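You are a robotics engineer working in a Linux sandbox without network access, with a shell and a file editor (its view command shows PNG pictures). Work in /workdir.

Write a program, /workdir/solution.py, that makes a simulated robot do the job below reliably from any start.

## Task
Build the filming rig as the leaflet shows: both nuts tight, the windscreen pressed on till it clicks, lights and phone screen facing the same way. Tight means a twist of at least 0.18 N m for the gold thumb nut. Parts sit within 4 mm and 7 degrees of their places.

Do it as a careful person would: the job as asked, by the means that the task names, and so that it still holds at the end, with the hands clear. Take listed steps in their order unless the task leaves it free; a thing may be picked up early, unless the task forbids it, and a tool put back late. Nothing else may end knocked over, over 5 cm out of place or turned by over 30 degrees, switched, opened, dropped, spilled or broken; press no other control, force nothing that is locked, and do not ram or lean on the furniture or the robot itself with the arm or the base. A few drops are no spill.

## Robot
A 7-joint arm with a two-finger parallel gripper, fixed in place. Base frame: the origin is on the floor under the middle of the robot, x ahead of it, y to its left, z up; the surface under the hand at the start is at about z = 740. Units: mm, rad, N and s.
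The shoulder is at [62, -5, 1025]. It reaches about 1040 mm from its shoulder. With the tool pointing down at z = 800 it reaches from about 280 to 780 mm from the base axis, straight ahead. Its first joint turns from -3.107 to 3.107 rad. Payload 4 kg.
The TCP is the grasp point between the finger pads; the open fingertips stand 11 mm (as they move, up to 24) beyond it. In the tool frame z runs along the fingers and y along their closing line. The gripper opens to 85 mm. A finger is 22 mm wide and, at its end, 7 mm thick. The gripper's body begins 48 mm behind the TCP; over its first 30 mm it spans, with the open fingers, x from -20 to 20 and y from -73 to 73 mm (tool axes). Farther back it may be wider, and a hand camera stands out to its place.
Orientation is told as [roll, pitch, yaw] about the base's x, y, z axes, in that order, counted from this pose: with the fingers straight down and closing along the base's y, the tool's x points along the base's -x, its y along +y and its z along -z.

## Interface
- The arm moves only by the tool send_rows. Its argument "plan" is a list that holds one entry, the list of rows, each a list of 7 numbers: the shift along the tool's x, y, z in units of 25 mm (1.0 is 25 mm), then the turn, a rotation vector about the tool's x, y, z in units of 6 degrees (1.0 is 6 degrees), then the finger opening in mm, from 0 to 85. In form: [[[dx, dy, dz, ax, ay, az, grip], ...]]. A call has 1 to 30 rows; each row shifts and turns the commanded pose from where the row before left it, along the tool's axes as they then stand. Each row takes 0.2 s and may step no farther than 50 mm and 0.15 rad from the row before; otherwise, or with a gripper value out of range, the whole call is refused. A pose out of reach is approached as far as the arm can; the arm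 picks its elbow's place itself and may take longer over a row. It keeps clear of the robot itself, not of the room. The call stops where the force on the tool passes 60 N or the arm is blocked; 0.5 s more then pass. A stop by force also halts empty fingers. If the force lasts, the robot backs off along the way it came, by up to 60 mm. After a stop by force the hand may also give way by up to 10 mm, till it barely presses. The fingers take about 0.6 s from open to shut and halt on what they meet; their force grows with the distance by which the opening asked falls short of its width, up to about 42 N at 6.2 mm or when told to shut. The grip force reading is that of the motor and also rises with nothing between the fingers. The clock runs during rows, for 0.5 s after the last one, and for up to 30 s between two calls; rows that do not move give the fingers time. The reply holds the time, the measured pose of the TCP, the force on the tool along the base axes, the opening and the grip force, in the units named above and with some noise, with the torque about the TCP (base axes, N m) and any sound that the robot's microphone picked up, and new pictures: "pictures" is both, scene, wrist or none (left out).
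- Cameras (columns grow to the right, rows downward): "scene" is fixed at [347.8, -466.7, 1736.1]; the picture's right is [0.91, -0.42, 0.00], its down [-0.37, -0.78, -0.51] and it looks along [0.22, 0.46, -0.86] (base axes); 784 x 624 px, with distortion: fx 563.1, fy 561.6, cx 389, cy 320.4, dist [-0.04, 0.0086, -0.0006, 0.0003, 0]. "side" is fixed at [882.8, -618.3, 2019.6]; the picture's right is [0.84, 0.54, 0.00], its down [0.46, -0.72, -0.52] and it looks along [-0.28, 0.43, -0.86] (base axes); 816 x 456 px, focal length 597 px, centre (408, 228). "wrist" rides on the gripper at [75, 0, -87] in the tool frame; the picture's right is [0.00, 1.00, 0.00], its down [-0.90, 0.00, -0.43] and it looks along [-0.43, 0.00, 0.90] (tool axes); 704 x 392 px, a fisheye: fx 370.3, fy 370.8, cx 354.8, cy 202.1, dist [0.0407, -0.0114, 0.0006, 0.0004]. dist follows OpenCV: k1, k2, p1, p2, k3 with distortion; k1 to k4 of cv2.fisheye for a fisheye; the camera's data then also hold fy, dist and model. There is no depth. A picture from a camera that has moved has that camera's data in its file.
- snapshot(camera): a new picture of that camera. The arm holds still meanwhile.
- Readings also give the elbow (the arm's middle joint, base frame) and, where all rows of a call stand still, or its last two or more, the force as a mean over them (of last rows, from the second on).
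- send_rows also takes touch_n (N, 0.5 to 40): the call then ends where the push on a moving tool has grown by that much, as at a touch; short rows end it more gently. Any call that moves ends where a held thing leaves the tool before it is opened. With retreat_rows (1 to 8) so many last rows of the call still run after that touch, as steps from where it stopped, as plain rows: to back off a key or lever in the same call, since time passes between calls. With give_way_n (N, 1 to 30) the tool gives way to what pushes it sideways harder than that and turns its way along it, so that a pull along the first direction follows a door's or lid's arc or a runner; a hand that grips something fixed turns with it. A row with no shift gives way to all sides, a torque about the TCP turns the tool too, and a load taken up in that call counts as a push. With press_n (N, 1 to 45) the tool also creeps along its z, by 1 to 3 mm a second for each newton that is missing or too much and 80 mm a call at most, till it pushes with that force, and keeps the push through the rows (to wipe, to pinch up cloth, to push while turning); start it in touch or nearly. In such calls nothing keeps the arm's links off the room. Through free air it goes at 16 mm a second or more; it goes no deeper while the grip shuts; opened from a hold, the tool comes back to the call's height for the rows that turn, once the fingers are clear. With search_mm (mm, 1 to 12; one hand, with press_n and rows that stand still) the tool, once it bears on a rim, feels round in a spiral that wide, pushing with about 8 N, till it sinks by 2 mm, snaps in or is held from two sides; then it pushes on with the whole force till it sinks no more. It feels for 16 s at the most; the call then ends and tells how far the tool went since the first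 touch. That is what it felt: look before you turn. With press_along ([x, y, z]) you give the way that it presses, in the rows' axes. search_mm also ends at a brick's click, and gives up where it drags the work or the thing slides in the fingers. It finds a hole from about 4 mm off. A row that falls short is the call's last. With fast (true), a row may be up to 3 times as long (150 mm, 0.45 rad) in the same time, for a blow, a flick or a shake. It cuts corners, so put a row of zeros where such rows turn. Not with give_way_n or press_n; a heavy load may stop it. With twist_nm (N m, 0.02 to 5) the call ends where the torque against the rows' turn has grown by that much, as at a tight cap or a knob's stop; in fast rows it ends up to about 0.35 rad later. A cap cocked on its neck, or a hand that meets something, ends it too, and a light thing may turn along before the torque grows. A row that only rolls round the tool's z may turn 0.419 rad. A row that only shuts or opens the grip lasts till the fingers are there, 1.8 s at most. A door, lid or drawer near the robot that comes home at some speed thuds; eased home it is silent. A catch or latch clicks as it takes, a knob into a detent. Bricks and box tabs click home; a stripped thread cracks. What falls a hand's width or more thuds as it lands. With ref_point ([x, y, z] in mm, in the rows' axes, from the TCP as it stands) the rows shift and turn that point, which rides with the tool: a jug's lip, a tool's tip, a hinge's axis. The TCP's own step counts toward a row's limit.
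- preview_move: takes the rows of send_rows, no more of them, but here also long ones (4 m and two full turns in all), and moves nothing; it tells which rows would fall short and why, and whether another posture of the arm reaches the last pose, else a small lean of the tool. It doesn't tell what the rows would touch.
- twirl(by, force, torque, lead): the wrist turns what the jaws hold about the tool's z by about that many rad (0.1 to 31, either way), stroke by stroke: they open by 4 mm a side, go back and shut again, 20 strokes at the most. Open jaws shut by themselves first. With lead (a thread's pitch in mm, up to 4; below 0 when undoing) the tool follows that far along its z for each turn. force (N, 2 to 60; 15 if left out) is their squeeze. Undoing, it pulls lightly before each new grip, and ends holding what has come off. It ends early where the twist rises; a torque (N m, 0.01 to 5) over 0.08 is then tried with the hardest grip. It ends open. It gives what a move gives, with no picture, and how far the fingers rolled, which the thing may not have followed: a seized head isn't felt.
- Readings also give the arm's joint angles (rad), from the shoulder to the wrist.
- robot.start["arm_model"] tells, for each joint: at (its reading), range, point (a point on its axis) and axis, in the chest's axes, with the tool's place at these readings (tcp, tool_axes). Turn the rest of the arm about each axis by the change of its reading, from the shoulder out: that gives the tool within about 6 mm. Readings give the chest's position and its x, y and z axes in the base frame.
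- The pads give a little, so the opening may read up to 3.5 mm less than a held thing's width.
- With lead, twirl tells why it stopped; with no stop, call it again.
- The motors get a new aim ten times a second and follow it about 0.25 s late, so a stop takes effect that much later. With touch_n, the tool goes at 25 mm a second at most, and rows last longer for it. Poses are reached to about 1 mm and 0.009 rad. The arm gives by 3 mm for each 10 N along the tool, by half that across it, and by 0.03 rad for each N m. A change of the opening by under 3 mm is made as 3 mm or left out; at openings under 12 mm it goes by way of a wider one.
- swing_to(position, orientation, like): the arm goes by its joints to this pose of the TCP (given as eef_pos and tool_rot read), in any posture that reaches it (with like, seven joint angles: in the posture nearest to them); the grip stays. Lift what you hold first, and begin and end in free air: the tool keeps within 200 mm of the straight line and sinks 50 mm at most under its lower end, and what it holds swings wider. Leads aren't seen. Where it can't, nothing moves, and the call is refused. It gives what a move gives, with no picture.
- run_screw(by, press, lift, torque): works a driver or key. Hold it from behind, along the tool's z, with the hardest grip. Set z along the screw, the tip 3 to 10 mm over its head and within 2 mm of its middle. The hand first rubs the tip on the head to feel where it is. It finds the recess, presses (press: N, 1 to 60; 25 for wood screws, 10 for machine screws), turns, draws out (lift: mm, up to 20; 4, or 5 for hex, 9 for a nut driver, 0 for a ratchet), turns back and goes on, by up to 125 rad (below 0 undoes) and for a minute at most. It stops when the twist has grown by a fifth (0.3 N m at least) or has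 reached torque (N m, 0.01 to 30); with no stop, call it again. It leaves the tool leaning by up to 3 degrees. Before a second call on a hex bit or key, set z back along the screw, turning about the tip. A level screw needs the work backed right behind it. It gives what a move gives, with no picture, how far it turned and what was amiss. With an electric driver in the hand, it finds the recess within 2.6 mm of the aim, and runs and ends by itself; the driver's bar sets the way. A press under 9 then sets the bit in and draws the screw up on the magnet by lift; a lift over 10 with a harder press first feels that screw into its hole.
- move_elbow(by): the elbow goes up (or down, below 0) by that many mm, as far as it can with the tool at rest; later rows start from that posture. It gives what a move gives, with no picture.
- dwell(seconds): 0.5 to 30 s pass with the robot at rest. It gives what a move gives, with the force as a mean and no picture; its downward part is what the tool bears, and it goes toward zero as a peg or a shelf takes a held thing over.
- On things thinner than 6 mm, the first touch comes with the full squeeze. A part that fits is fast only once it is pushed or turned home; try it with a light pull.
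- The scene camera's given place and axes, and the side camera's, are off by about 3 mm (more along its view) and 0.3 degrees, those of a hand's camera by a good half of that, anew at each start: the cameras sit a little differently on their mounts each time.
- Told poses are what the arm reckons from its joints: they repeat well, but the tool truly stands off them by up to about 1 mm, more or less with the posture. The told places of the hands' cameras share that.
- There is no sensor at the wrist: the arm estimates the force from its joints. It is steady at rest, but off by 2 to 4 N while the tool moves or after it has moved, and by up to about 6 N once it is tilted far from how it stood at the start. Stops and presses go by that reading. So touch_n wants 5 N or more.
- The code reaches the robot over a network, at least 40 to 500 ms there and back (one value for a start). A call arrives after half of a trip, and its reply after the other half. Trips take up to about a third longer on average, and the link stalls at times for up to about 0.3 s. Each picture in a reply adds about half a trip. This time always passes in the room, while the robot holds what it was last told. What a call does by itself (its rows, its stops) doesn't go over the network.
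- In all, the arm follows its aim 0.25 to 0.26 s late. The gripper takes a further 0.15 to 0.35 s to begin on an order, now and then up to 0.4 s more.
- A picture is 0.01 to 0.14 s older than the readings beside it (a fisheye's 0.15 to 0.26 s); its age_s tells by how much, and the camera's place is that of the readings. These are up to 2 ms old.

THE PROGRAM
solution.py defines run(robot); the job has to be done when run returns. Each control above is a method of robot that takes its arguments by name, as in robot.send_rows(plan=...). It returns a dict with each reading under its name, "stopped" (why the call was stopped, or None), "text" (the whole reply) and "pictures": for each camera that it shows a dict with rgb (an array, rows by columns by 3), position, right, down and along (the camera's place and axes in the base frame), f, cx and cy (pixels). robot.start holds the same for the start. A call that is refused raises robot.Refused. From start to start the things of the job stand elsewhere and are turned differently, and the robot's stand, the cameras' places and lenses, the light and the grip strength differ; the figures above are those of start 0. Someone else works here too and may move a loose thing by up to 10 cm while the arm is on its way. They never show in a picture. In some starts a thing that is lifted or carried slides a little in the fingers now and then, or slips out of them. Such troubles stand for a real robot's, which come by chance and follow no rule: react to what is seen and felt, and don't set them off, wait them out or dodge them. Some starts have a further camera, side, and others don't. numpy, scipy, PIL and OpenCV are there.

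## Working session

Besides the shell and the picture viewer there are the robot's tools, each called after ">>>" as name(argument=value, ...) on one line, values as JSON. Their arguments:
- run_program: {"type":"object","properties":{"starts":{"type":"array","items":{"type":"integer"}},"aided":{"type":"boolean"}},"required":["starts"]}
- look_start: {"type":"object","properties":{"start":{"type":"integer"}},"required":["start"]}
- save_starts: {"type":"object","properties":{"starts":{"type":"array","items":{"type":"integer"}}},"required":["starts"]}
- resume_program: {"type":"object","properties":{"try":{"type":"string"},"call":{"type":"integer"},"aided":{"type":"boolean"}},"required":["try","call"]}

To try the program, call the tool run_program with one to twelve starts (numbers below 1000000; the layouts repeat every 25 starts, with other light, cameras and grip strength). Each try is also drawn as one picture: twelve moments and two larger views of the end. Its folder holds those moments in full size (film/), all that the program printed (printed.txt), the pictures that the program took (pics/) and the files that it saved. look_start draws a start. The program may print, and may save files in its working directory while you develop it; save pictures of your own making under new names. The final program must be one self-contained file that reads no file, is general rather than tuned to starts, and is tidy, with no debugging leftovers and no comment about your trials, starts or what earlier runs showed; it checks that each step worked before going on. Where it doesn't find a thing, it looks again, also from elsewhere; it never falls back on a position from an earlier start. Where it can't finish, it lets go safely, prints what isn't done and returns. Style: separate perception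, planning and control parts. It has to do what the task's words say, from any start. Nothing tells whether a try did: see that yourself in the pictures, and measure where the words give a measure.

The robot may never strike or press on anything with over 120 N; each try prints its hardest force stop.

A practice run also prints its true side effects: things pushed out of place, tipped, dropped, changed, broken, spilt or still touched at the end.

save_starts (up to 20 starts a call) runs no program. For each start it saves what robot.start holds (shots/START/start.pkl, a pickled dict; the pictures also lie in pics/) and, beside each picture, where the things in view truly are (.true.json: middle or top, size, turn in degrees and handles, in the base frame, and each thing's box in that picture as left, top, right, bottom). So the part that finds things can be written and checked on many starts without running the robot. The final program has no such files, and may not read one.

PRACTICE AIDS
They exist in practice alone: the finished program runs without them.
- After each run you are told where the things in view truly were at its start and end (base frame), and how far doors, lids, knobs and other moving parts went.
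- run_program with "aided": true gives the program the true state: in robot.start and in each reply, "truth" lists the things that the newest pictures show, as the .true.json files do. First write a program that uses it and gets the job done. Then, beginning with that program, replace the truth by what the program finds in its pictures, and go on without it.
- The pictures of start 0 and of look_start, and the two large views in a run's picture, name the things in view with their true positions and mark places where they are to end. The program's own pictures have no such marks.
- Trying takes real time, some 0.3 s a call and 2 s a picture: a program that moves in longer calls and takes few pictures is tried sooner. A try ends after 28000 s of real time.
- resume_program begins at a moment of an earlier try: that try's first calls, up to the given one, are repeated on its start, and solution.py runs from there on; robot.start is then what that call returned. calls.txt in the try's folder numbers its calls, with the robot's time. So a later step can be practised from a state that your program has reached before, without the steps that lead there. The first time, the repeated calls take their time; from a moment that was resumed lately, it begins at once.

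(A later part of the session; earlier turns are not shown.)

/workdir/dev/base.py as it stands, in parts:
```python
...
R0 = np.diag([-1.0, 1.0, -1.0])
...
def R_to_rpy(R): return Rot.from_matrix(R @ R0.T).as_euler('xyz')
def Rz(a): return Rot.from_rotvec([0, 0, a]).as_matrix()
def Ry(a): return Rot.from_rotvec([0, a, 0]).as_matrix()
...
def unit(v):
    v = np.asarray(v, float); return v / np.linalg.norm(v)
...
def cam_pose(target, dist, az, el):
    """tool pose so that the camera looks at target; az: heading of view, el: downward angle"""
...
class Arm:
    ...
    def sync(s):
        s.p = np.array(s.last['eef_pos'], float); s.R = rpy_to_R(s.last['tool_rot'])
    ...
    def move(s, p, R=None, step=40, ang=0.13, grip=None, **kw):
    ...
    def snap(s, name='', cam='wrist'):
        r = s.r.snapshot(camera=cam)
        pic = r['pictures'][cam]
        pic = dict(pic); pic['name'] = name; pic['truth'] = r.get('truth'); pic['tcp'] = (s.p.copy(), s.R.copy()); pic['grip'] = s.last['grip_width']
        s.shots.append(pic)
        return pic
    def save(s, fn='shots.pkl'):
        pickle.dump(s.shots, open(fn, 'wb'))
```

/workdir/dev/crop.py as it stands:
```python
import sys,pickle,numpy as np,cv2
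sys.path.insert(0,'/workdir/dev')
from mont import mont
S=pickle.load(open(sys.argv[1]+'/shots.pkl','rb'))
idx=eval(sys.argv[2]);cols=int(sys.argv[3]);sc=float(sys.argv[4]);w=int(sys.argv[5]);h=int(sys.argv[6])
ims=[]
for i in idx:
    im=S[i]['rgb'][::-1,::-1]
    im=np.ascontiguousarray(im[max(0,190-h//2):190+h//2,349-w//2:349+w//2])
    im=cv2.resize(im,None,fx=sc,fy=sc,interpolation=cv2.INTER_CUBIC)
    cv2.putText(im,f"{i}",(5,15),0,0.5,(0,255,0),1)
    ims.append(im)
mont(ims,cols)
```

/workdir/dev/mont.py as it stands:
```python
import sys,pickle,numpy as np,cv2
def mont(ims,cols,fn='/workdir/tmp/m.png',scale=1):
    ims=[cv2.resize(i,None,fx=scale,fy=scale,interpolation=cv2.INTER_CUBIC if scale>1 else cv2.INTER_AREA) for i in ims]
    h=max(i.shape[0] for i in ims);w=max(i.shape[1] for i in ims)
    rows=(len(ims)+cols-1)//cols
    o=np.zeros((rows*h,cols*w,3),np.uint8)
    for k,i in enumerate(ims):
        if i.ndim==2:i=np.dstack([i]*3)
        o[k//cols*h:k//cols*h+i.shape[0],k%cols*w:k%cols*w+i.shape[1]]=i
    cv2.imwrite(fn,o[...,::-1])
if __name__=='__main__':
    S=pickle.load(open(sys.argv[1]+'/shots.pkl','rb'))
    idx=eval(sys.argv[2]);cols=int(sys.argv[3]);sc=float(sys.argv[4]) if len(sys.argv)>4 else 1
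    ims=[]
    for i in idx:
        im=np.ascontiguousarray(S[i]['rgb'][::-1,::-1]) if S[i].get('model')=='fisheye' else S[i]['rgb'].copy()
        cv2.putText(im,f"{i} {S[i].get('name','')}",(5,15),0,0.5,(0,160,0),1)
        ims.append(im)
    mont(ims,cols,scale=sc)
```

View /workdir/tmp/m.png

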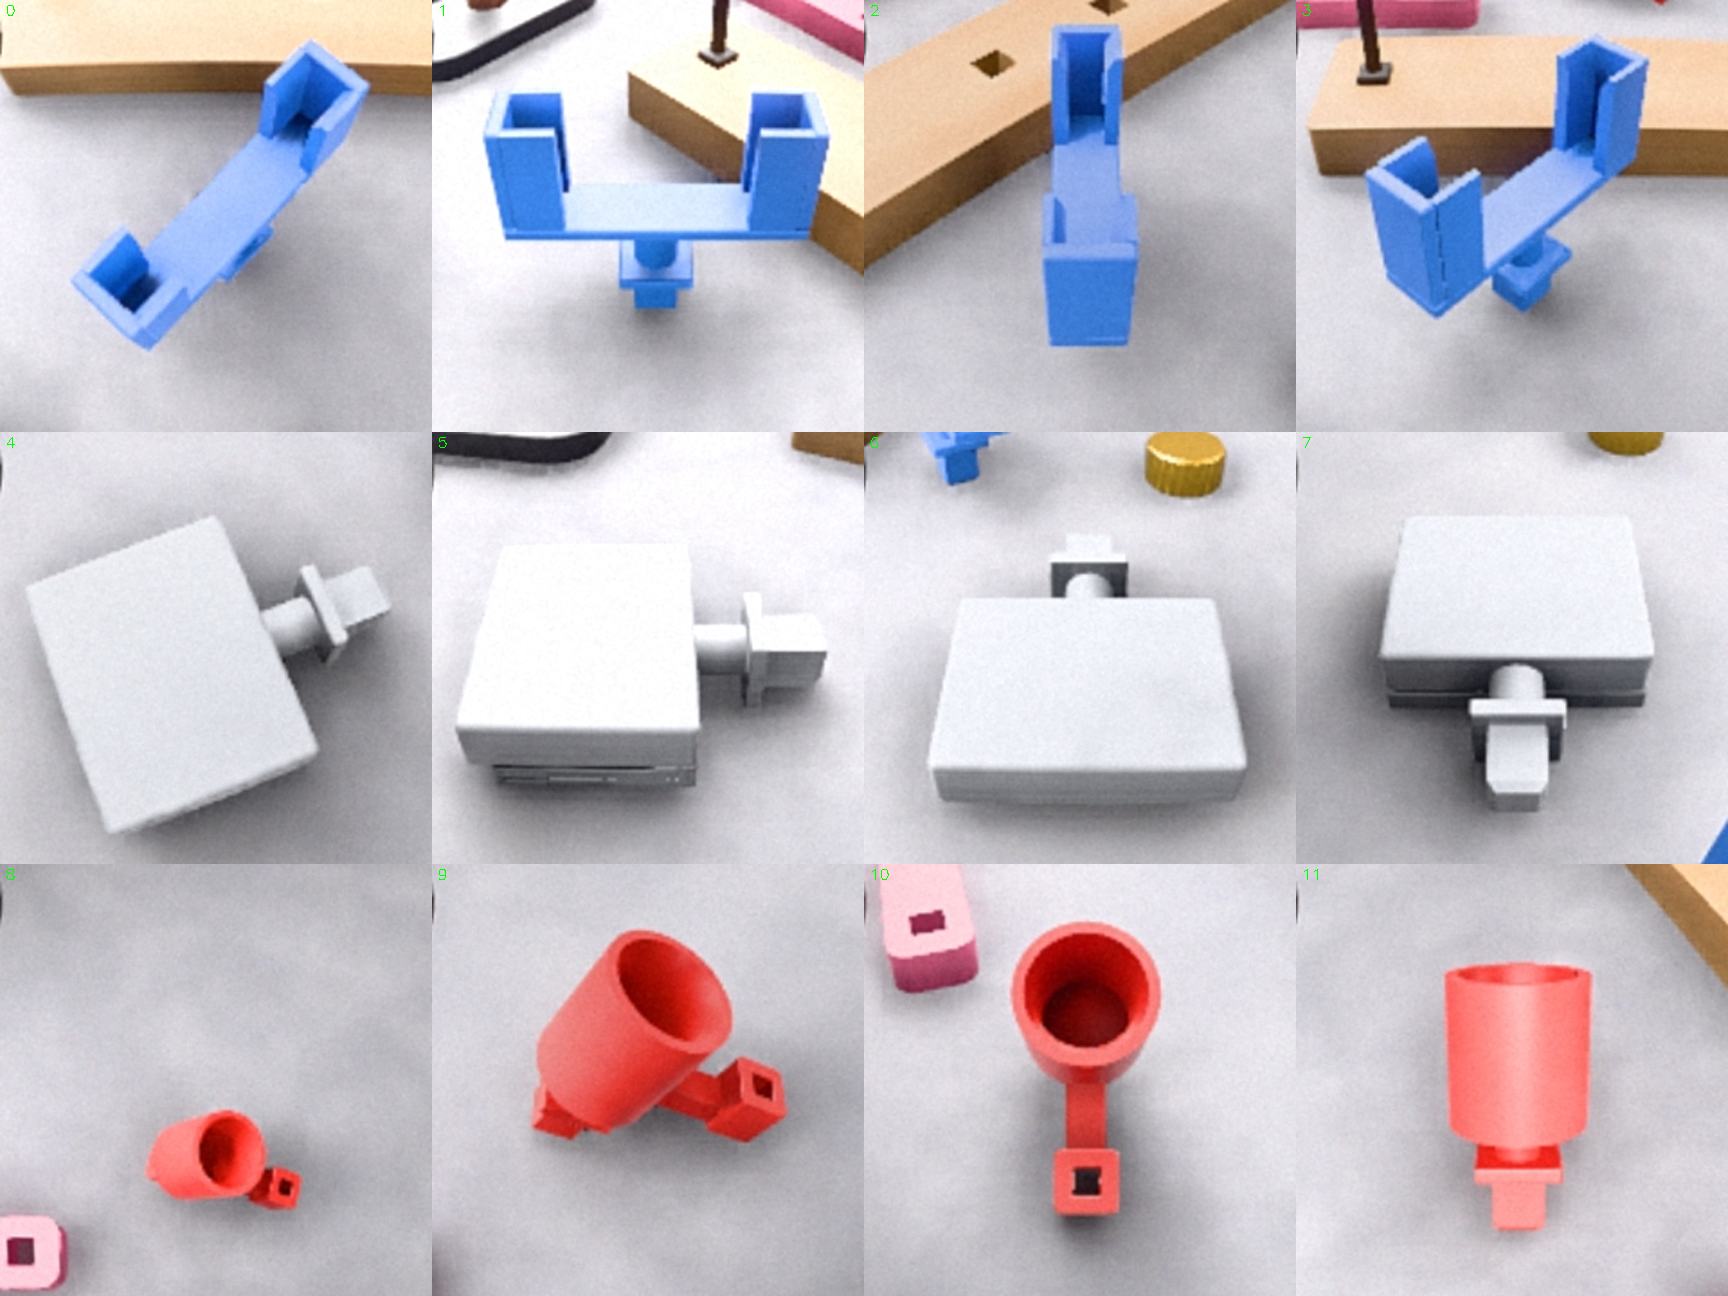

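```bash
cd /workdir && python3 dev/mont.py runs/004_start2 "[12,13,14,15,16,17]" 2 1.1
```

```text
(no output)
```

View /workdir/tmp/m.png

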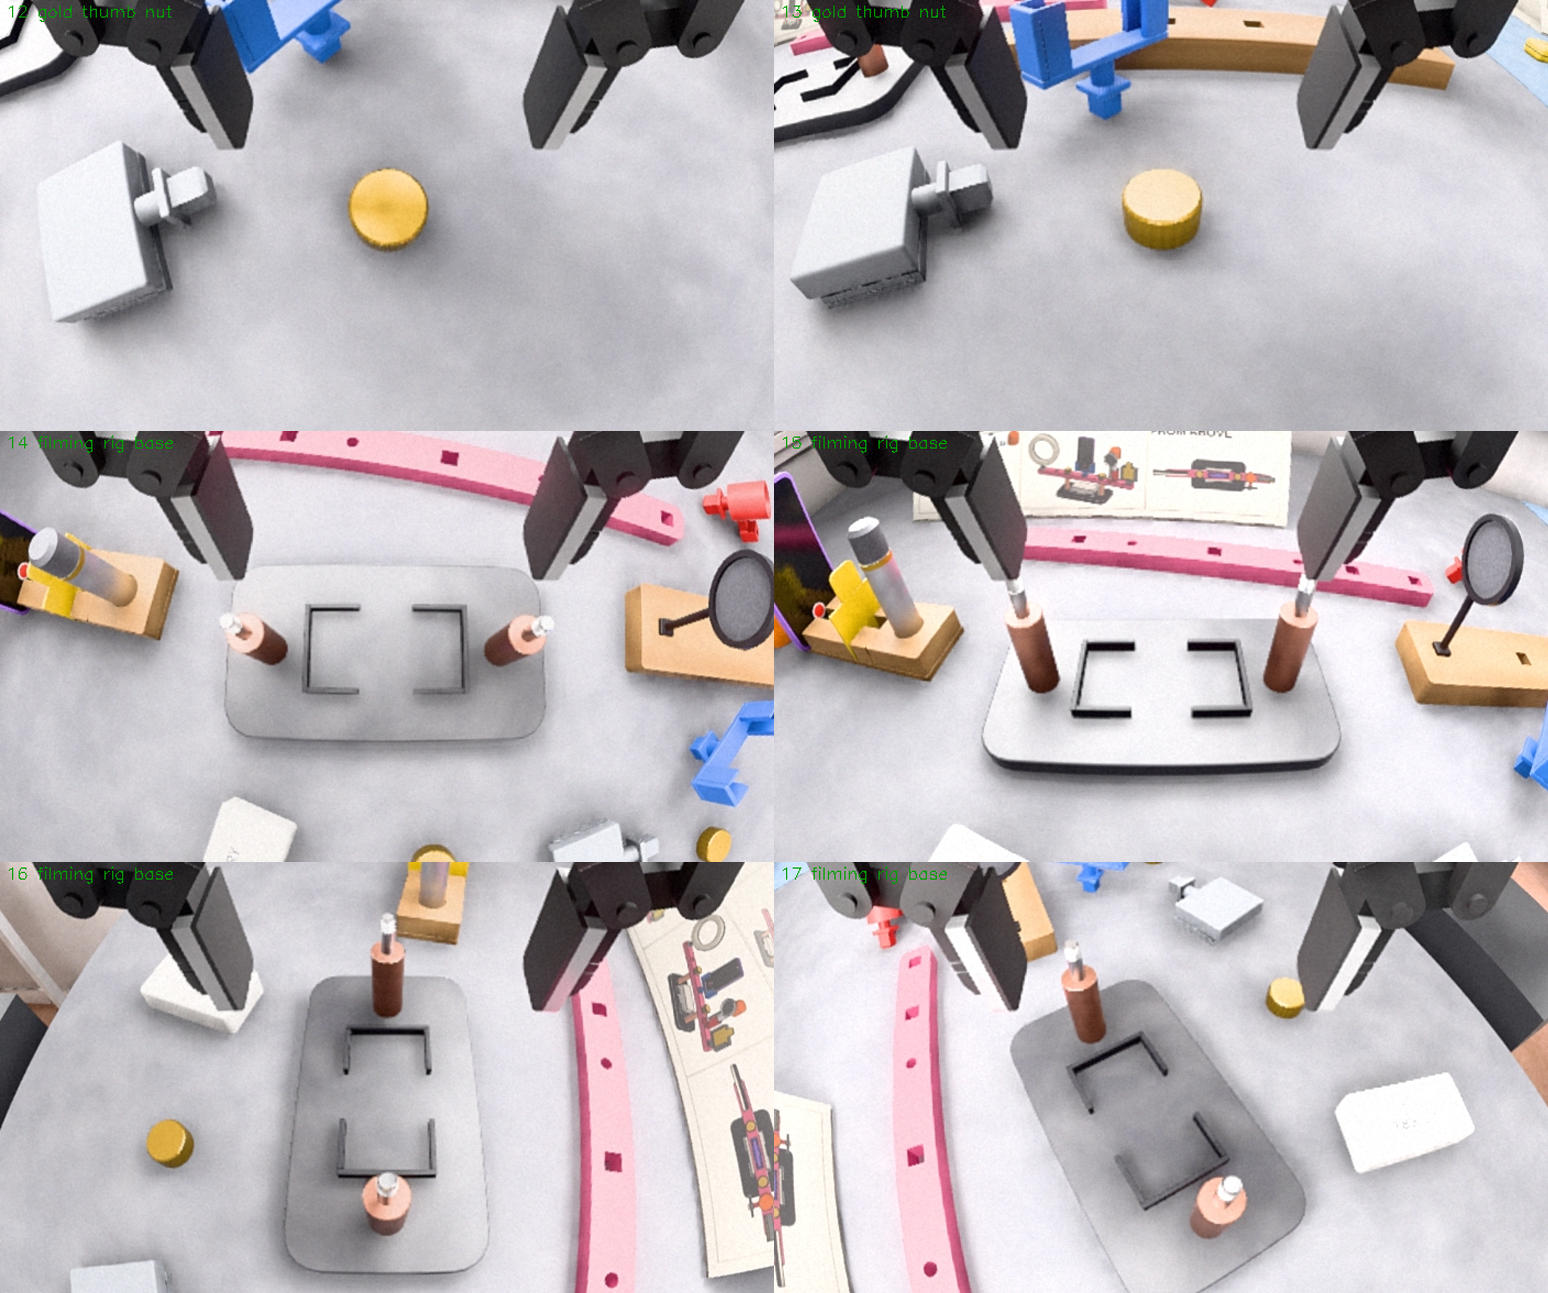

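```bash
cd /workdir && python3 -c "
import sys,pickle,numpy as np,cv2
sys.path.insert(0,'dev')
from mont import mont
ims=[];im2=[]
for s in range(1,25):
    d=pickle.load(open(f'shots/{s}/start.pkl','rb'))
    im=np.ascontiguousarray(d['pictures']['wrist']['rgb'][::-1,::-1]);cv2.putText(im,str(s),(300,40),0,1.2,(0,160,0),2);ims.append(im)
    w=d['pictures']['wrist']
    if s<5 or s in(16,18): print(s,d['joint angles'],w['f'],w['fy'],w['cx'],w['cy'],w['dist'])
mont(ims,4,scale=0.62)
"
```

```text
1 [0.175, 0.239, 0.548, 1.585, -0.126, 1.353, -2.754] 370.3 370.8 354.8 202.1 [ 0.0407 -0.0114  0.0006  0.0004]
2 [0.119, 0.422, 0.747, 1.548, -0.295, 1.286, -2.477] 370.3 370.8 354.8 202.1 [ 0.0407 -0.0114  0.0006  0.0004]
3 [2.168, -0.77, 1.41, 1.604, 0.759, 1.66, 2.405] 370.3 370.8 354.8 202.1 [ 0.0407 -0.0114  0.0006  0.0004]
4 [-0.326, 0.41, -1.056, 1.548, 0.36, 1.395, 2.384] 370.3 370.8 354.8 202.1 [ 0.0407 -0.0114  0.0006  0.0004]
16 [-1.175, 0.3, 0.031, 1.447, -0.009, 1.395, -1.936] 370.3 370.8 354.8 202.1 [ 0.0407 -0.0114  0.0006  0.0004]
18 [1.459, 0.356, 0.002, 1.497, 0.002, 1.286, 1.684] 370.3 370.8 354.8 202.1 [ 0.0407 -0.0114  0.0006  0.0004]
```

View /workdir/tmp/m.png

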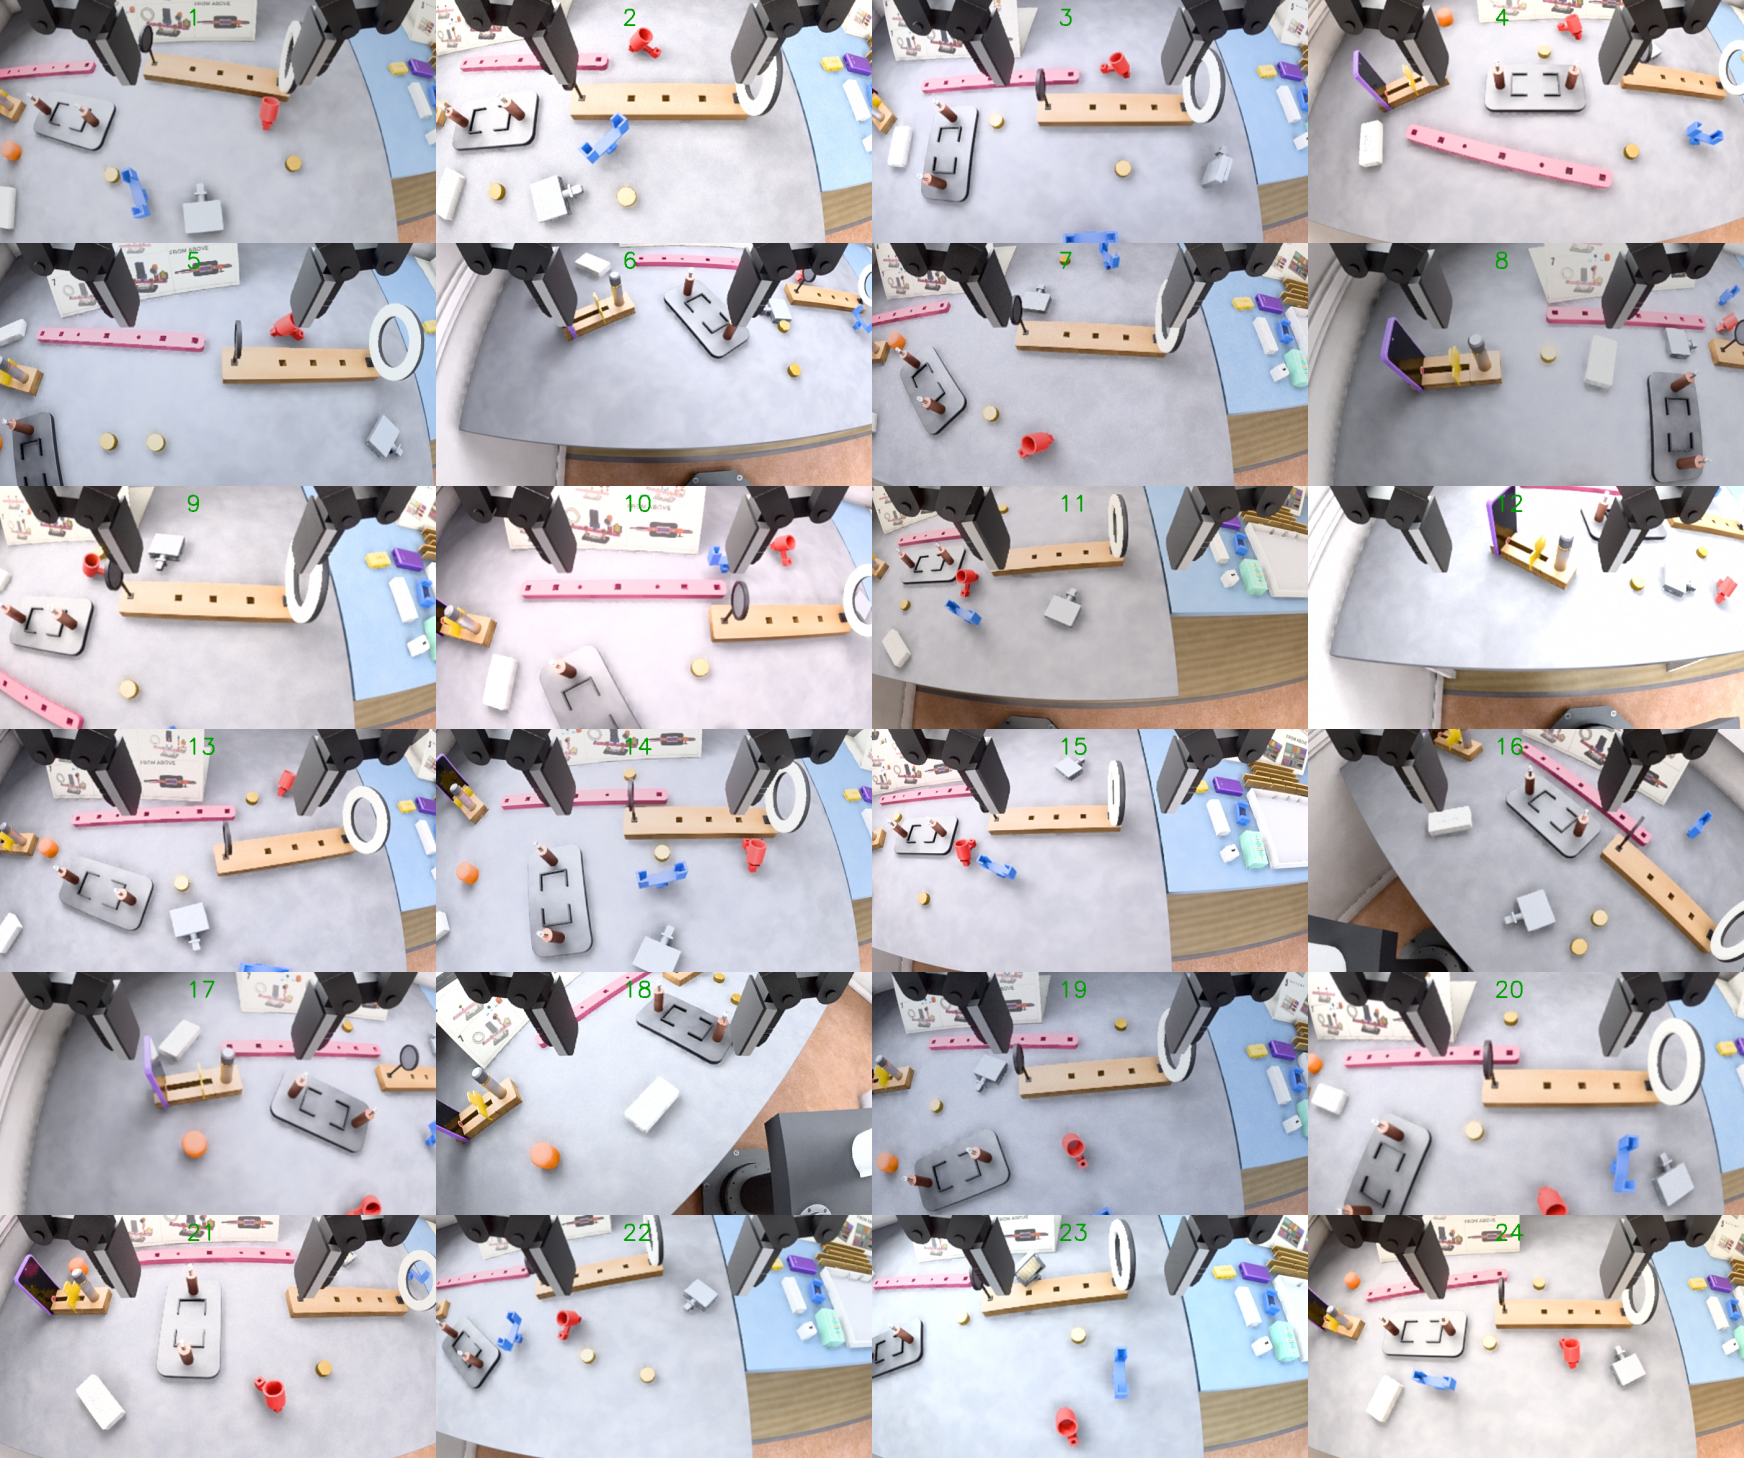

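```bash
cd /workdir
cat > dev/kin.py <<'E'
SH = np.array([60.0, 0, 1025.0]); L1, L2, L3 = 420.8, 314.3, 309.5
LO = np.array([-3.05, -2.19, -3.05, 0.04, -3.05, -2.04, -3.05]); HI = np.array([3.05, 2.19, 3.05, 2.53, 3.05, 2.04, 3.05])
def ik0(p, R):
    w = p - R[:, 2] * L3 - SH
    d = np.linalg.norm(w); c = (d * d - L1 * L1 - L2 * L2) / (2 * L1 * L2)
    if abs(c) > 1: return None
    q4 = math.acos(c); r = math.hypot(w[0], w[1])
    q1 = math.atan2(w[1], w[0]) + math.asin(24.5 / r)
    q2 = math.atan2(r, w[2]) - math.atan2(L2 * math.sin(q4), L1 + L2 * c)
    M = (Rz(q1) @ Ry(q2 + q4)).T @ R @ Rz(math.pi)
    a, b, g = Rot.from_matrix(M).as_euler('ZYZ')
    q = np.array([q1, q2, 0, q4, -a, b, -g])
    return q if np.all(q > LO + .05) and np.all(q < HI - .05) and q4 > 0.3 else None
def fk_poe(m, q, chest):
    R = np.eye(3); t = np.zeros(3)
    for pt, ax, a0, a in zip(m['point'], m['axis'], m['at'], q):
        r = Rot.from_rotvec(unit(ax) * (a - a0)).as_matrix(); pt = np.array(pt)
        t = t + R @ (pt - r @ pt); R = R @ r
    return R @ m['tcp'] + t + chest, R @ np.array(m['tool_axes']).T
def swing(a, p, R):
    q = ik0(p, R)
    if q is None: print('no ik', p); return False
    try:
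        t0 = a.last['time']
        a.last = a.r.swing_to(position=[float(x) for x in p], orientation=[float(x) for x in R_to_rpy(R)], like=[float(x) for x in q])
    except a.r.Refused as e:
        print('refused', e); return False
    a.sync()
    print('swing dt %.1f' % (a.last['time'] - t0), np.round(q, 2), np.round(np.array(a.last['joint angles']) - q, 2), np.round(a.p - p, 1))
    return True
def view(a, name, c, d, az, el, top=1010.):
    p, R = cam_pose(c, d, math.radians(az), math.radians(el))
    hi = p - R[:, 2] * max(0, (top - p[2]) / -R[2, 2])
    for k in range(6):
        if ik0(hi, R) is None: hi[:2] -= 25 * unit(hi[:2] - SH[:2])
    if ik0(p, R) is None or ik0(hi, R) is None: print('skip', name, az, el); return
    if not swing(a, hi, R): return
    a.move(p, R); a.last = a.r.dwell(seconds=0.5); a.sync(); a.snap(name); a.shots[-1]['q'] = a.last['joint angles']
    a.move(hi, R)
E
cat > dev/e3.py <<'E'
def run(robot):
    a = Arm(robot)
    T = {}
    for t in robot.start['truth']: T.setdefault(t['name'], t)
    C = lambda n: np.array(T[n]['centre'])
    for name, c, d, views in [
        ('ring', C('stand ring light'), 260, [(-90, 50), (-45, 45), (20, 45), (80, 60)]),
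        ('pop', C('black pop shield') + [0, 0, 10], 205, [(90, 50), (-80, 50), (20, 45)]),
        ('phone', C('purple phone'), 235, [(85, 45), (20, 45), (-50, 55), (130, 55)]),
        ('filter', C('yellow light filter'), 250, [(-4, 45), (-4, 70), (70, 55)]),
        ('wind', C('orange windscreen'), 260, [(-4, 45), (-4, 65)]),
        ('bar', C('pink rig bar'), 300, [(30, 65), (-30, 55)]),
        ('bar', C('pink rig bar') + [-8, -120, 0], 170, [(20, 60), (-60, 55)]),
        ('bar', C('pink rig bar') + [8, 120, 0], 170, [(-5, 60), (70, 55)]),
        ('batt', C('white battery pack'), 170, [(166, 80), (76, 50), (-14, 50), (-104, 60)]),
        ('base', C('filming rig base'), 230, [(187, 70), (-83, 60), (-20, 50)]),
        ('pegblock', C('peg block'), 300, [(10, 60), (170, 80)]),
        ]:
        for az, el in views:
            view(a, name, c, d, az, el)
    a.save()
    # elbow behaviour under rows
    swing(a, np.array([500., 0, 1050]), Rz(math.pi) @ R0)
    for p, yaw in [((400, 400, 1050), 180), ((400, 400, 1050), 90), ((450, -350, 1050), 90), ((450, -350, 1050), 260), ((500, 0, 1050), 180)]:
        a.move(p, Rz(math.radians(yaw)) @ R0); print(p, yaw, a.last['joint angles'], np.round(ik0(a.p, a.R), 2), a.last['time'])
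    print(robot.preview_move(plan=[[[0, 0, 0, 0, 0, 20, 85], [0, 0, 0, 0, 0, 20, 85], [20, 0, 0, 0, 0, 0, 85]]]))
    print(robot.preview_move(plan=[[[0, 0, 1, 0, 0, 0, 85]]]))
E
cat dev/base.py dev/kin.py dev/e3.py > solution.py
```

```text
(no output)
```

>>> run_program(starts=[2], aided=true)

```text
start 2: the program ran to its end; ended at 478 s after 163 calls; force stops 0; side effects: none; picture: runs/005_start2/film.png
truly, at the start (base frame, mm): filming rig base middle [560.0, 144.0, 786.0], turned -83.0 degrees; white battery pack middle [407.0, 218.0, 752.0], turned -14.0 degrees; pink rig bar middle [701.0, 116.0, 748.0], turned -94.0 degrees; stand ring light middle [597.0, -315.0, 827.0], turned 180.0 degrees; blue phone cradle middle [515.0, -98.0, 773.0], turned 137.0 degrees; grey fill light middle [433.0, -22.0, 751.0], turned -158.0 degrees; red microphone mount middle [714.0, -150.0, 760.0], turned -19.0 degrees; black pop shield middle [597.0, -45.0, 806.0], turned 180.0 degrees; purple phone middle [584.0, 441.0, 814.0], turned -4.0 degrees; yellow light filter middle [580.0, 371.0, 780.0], turned -4.0 degrees; silver pencil microphone middle [577.0, 325.0, 797.0], turned -4.0 degrees; gold thumb nut middle [438.0, -128.0, 747.0], turned 117.0 degrees; gold thumb nut middle [429.0, 98.0, 747.0], turned -155.0 degrees; orange windscreen middle [576.0, 503.0, 760.0], turned -78.0 degrees; peg block middle [597.0, -180.0, 751.0], turned -90.0 degrees
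truly, at the end (base frame, mm): filming rig base middle [560.0, 144.0, 786.0], turned -83.0 degrees; white battery pack middle [407.0, 218.0, 752.0], turned -14.0 degrees; pink rig bar middle [701.0, 116.0, 748.0], turned -94.0 degrees; stand ring light middle [597.0, -315.0, 827.0], turned 180.0 degrees; blue phone cradle middle [515.0, -98.0, 773.0], turned 137.0 degrees; grey fill light middle [433.0, -22.0, 751.0], turned -158.0 degrees; red microphone mount middle [714.0, -150.0, 760.0], turned -19.0 degrees; black pop shield middle [597.0, -45.0, 806.0], turned 180.0 degrees; purple phone middle [584.0, 441.0, 814.0], turned -4.0 degrees; yellow light filter middle [580.0, 371.0, 780.0], turned -4.0 degrees; silver pencil microphone middle [577.0, 325.0, 797.0], turned -4.0 degrees; gold thumb nut middle [438.0, -128.0, 747.0], turned 117.0 degrees; gold thumb nut middle [429.0, 98.0, 747.0], turned -155.0 degrees; orange windscreen middle [576.0, 503.0, 760.0], turned -78.0 degrees; peg block middle [597.0, -180.0, 751.0], turned -90.0 degrees
 0, 'foot_top_z': [740.0, 780.0]}, {'name': 'peg block', 'centre': [597.0, -180.0, 751.0], 'size': [310.0, 60.0, 22.0], 'yaw': -90.0, 'tilt': 0, 'foot_top_z': [740.0, 762.0]}], 'pictures': {}}
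{'stopped': None, 'text': 'every row is in reach', 'every row is in reach': '', 'truth': [{'name': 'filming rig base', 'centre': [560.0, 144.0, 786.0], 'size': [200.0, 110.0, 91.0], 'yaw': -83.0, 'tilt': 0, 'foot_top_z': [740.0, 831.0]}, {'name': 'white battery pack', 'centre': [407.0, 218.0, 752.0], 'size': [90.0, 46.0, 24.0], 'yaw': -14.0, 'tilt': 0, 'foot_top_z': [740.0, 764.0]}, {'name': 'pink rig bar', 'centre': [701.0, 116.0, 748.0], 'size': [390.0, 30.0, 16.0], 'yaw': -94.0, 'tilt': 0, 'foot_top_z': [740.0, 756.0]}, {'name': 'stand ring light', 'centre': [597.0, -315.0, 827.0], 'size': [130.0, 20.0, 161.0], 'yaw': 180.0, 'tilt': 0, 'foot_top_z': [747.0, 908.0]}, {'name': 'blue phone cradle', 'centre': [515.0, -98.0, 773.0], 'size': [77.0, 20.0, 67.0], 'yaw': 137.0, 'tilt': 0, 'foot_top_z': [740.0, 807.0]}, {'name': 'grey fill light', 'centre': [433.0, -22.0, 751.0], 'size': [62.0, 22.0, 81.0], 'yaw': -158.0, 'tilt': 90, 'foot_top_z': [740.0, 761.0]}, {'name': 'red microphone mount', 'centre': [714.0, -150.0, 760.0], 'size': [32.0, 64.0, 61.0], 'yaw': -19.0, 'tilt': 32, 'foot_top_z': [717.0, 802.0]}, {'name': 'black pop shield', 'centre': [597.0, -45.0, 806.0], 'size': [54.0, 12.0, 117.0], 'yaw': 180.0, 'tilt': 0, 'foot_top_z': [748.0, 865.0]}, {'name': 'purple phone', 'centre': [584.0, 441.0, 814.0], 'size': [68.0, 9.0, 136.0], 'yaw': -4.0, 'tilt': 0, 'foot_top_z': [746.0, 882.0]}, {'name': 'yellow light filter', 'centre': [580.0, 371.0, 780.0], 'size': [54.0, 3.0, 68.0], 'yaw': -4.0, 'tilt': 0, 'foot_top_z': [746.0, 814.0]}, {'name': 'silver pencil microphone', 'centre': [577.0, 325.0, 797.0], 'size': [22.0, 22.0, 102.0], 'yaw': -4.0, 'tilt': 0, 'foot_top_z': [746.0, 848.0]}, {'name': 'gold thumb nut', 'centre': [438.0, -128.0, 747.0], 'size': [28.0, 28.0, 15.0],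 'yaw': 117.0, 'tilt': 0, 'foot_top_z': [740.0, 755.0]}, {'name': 'gold thumb nut', 'centre': [429.0, 98.0, 747.0], 'size': [28.0, 28.0, 15.0], 'yaw': -155.0, 'tilt': 0, 'foot_top_z': [740.0, 755.0]}, {'name': 'orange windscreen', 'centre': [576.0, 503.0, 760.0], 'size': [40.0, 40.0, 40.0], 'yaw': -78.0, 'tilt': 0, 'foot_top_z': [740.0, 780.0]}, {'name': 'peg block', 'centre': [597.0, -180.0, 751.0], 'size': [310.0, 60.0, 22.0], 'yaw': -90.0, 'tilt': 0, 'foot_top_z': [740.0, 762.0]}], 'pictures': {}}
```

```bash
cd /workdir; cut -c1-420 runs/005_start2/printed.txt | grep -v "^swing" ; grep "^swing" runs/005_start2/printed.txt | head -8; python3 dev/crop.py runs/005_start2 "range(15)" 5 1.35 270 300
```

```text
move [705.8 236.3 814.6] err [0.51 0.62 2.34] [-0.0019  0.001  -0.0009] None 310.5 [0.2, -0.7, -1.5] 85.3
(400, 400, 1050) 180 [0.773, 0.538, -0.166, 1.133, 0.087, 1.482, -0.927] [ 0.91  0.53  0.    1.14  0.    1.48 -0.91] 458.3
(400, 400, 1050) 90 [0.96, 0.525, 0.18, 1.138, -0.093, 1.485, -2.365] [ 0.91  0.53  0.    1.13 -0.    1.48 -2.48] 461.9
move [ 450. -350. 1050.] err [-1.4  0.6  1.7] [-0.002  -0.003  -0.0038] None 467.3 [-0.8, -0.6, -1.6] 85.3
(450, -350, 1050) 90 [-0.428, 0.548, 0.571, 1.161, -0.288, 1.506, -0.627] [-0.69  0.52  0.    1.15 -0.    1.47 -0.89] 467.3
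(450, -350, 1050) 260 [-0.773, 0.527, -0.072, 1.141, 0.037, 1.473, 2.105] [-0.68  0.52  0.    1.14  0.    1.47  2.08] 472.8
(500, 0, 1050) 180 [0.017, 0.319, 0.033, 1.457, -0.009, 1.367, 0.014] [ 0.05  0.32  0.    1.46  0.    1.37 -0.06] 476.7
{'stopped': None, 'text': 'would fall short: row 2, 3 (row 2: joint 6, 7 at its end (1 is at the shoulder); short by 2.0 mm and 0.105 rad; another posture of the arm reaches the last pose)', 'would fall short': 'row 2, 3 (row 2: joint 6, 7 at its end (1 is at the shoulder); short by 2.0 mm and 0.105 rad; another posture of the arm reaches the last pose)', 'truth': [{'name': 'filming rig base', 'centre': [560.0, 144.0
{'stopped': None, 'text': 'every row is in reach', 'every row is in reach': '', 'truth': [{'name': 'filming rig base', 'centre': [560.0, 144.0, 786.0], 'size': [200.0, 110.0, 91.0], 'yaw': -83.0, 'tilt': 0, 'foot_top_z': [740.0, 831.0]}, {'name': 'white battery pack', 'centre': [407.0, 218.0, 752.0], 'size': [90.0, 46.0, 24.0], 'yaw': -14.0, 'tilt': 0, 'foot_top_z': [740.0, 764.0]}, {'name': 'pink rig bar', 'centre':
swing dt 13.2 [-0.23  0.63  0.    1.12  0.26  1.34  1.75] [-0.06 -0.   -0.03  0.01  0.02 -0.01  0.03] [-0.2  0.2 -0.3]
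swing dt 3.6 [-0.35  0.33  0.    1.64  0.19  0.87  2.61] [-0.09  0.   -0.04 -0.   -0.   -0.01  0.05] [ 0.4 -0.5  0.3]
swing dt 14.0 [-0.8   0.53  0.    1.32 -0.34  1.17 -1.88] [-0.02 -0.    0.05  0.01 -0.04  0.02  0.07] [-0.3  0.2 -0.3]
swing dt 3.3 [-0.6   0.95  0.    0.46 -0.07  1.76 -1.16] [-0.04 -0.    0.    0.   -0.    0.    0.05] [-0.5  0.4  0.4]
swing dt 2.8 [-0.29  0.66  0.    1.06 -0.24  1.5  -1.25] [-0.06  0.   -0.03 -0.    0.02  0.01  0.03] [-0.3  0.2  0.2]
swing dt 8.9 [0.23 0.54 0.   1.28 0.26 1.35 1.45] [-0.06 -0.   -0.02  0.    0.01 -0.01  0.05] [-0.5  0.2 -0.5]
swing dt 12.3 [-0.23  0.22  0.    1.79 -0.25  0.86 -2.43] [-0.05 -0.    0.02  0.   -0.03  0.02  0.09] [-0.8 -0.3  0.1]
swing dt 3.2 [ 0.49  0.64  0.    1.12 -0.31  1.2  -2.06] [-0.04 -0.    0.01  0.   -0.02  0.02  0.05] [-0.   0.2  0. ]
```

View /workdir/tmp/m.png

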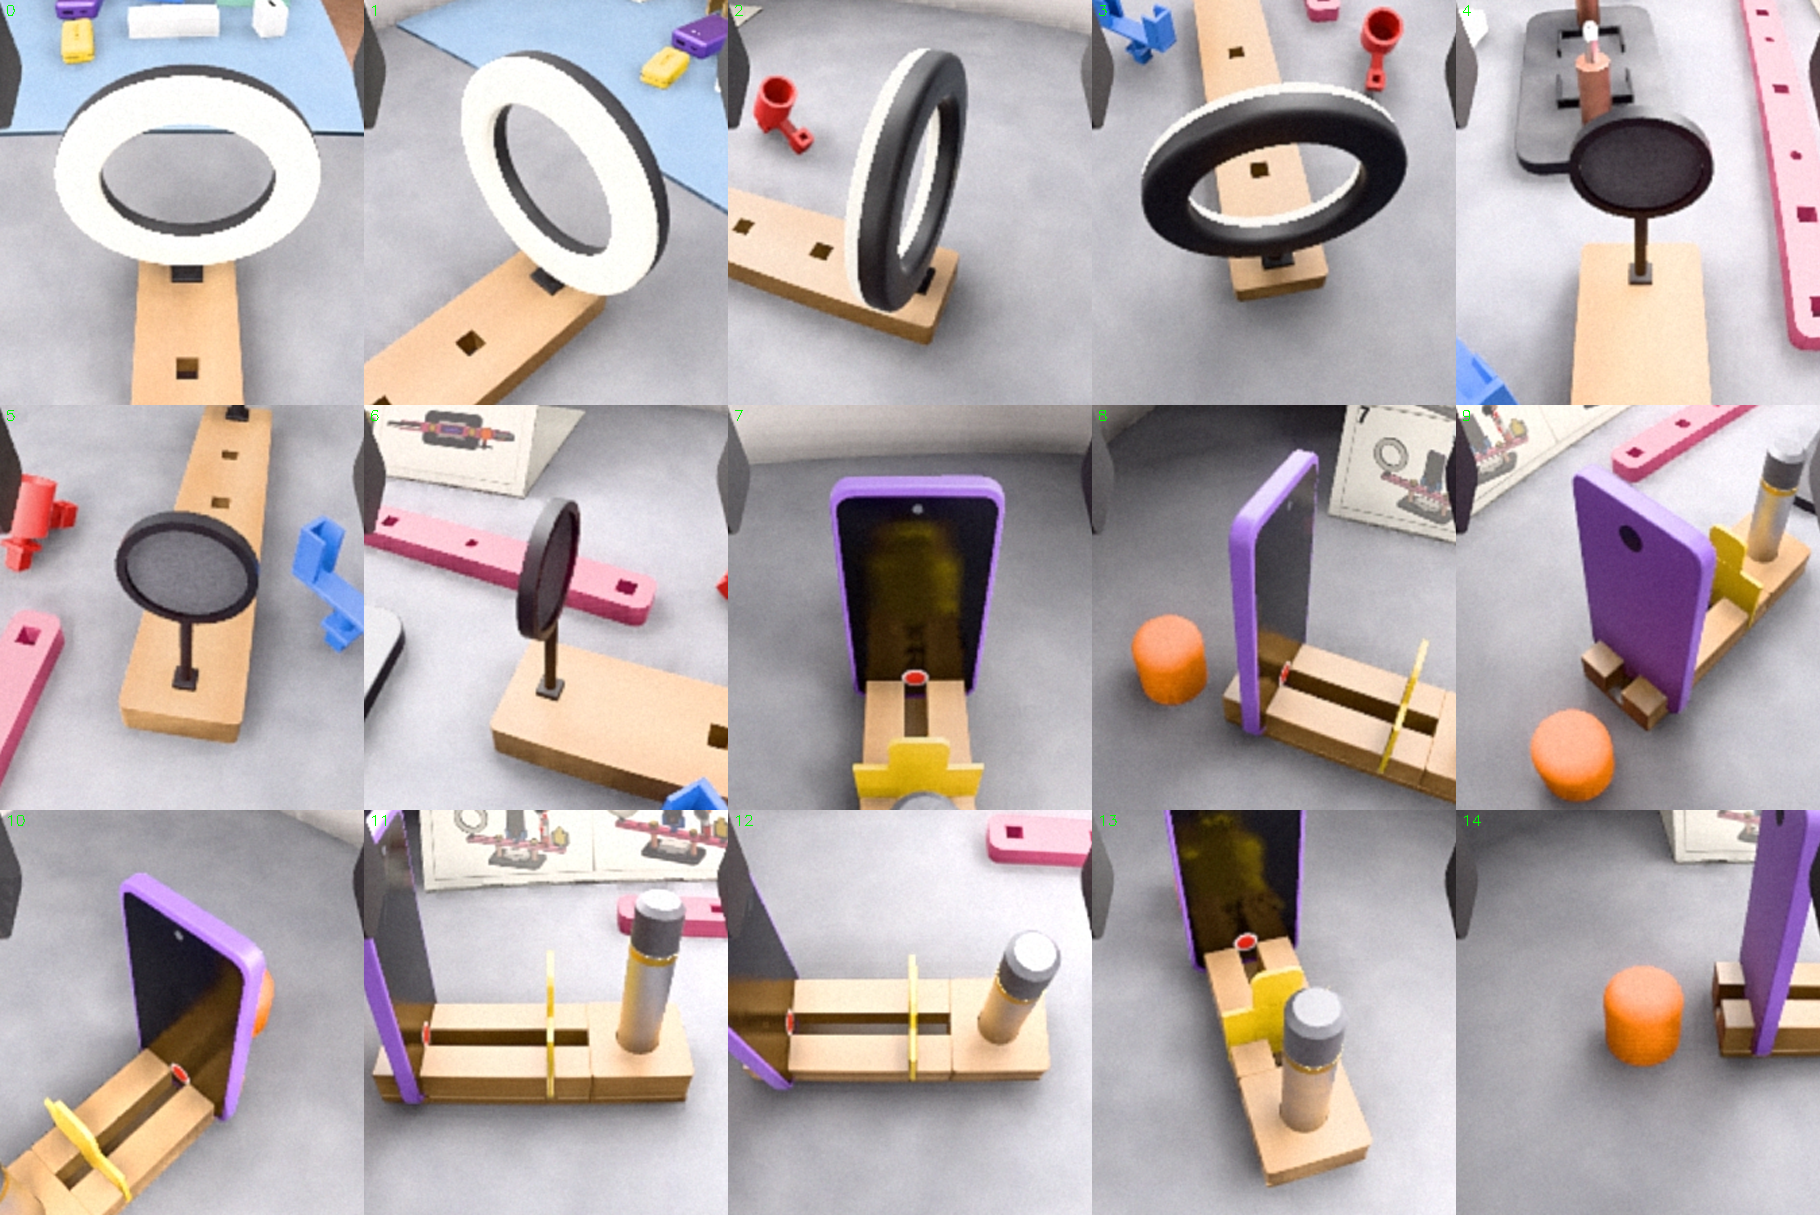

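```bash
cd /workdir && python3 dev/crop.py runs/005_start2 "[18,19,21,22,23,24,26,27,28]" 3 1.45 400 260
```

```text
(no output)
```

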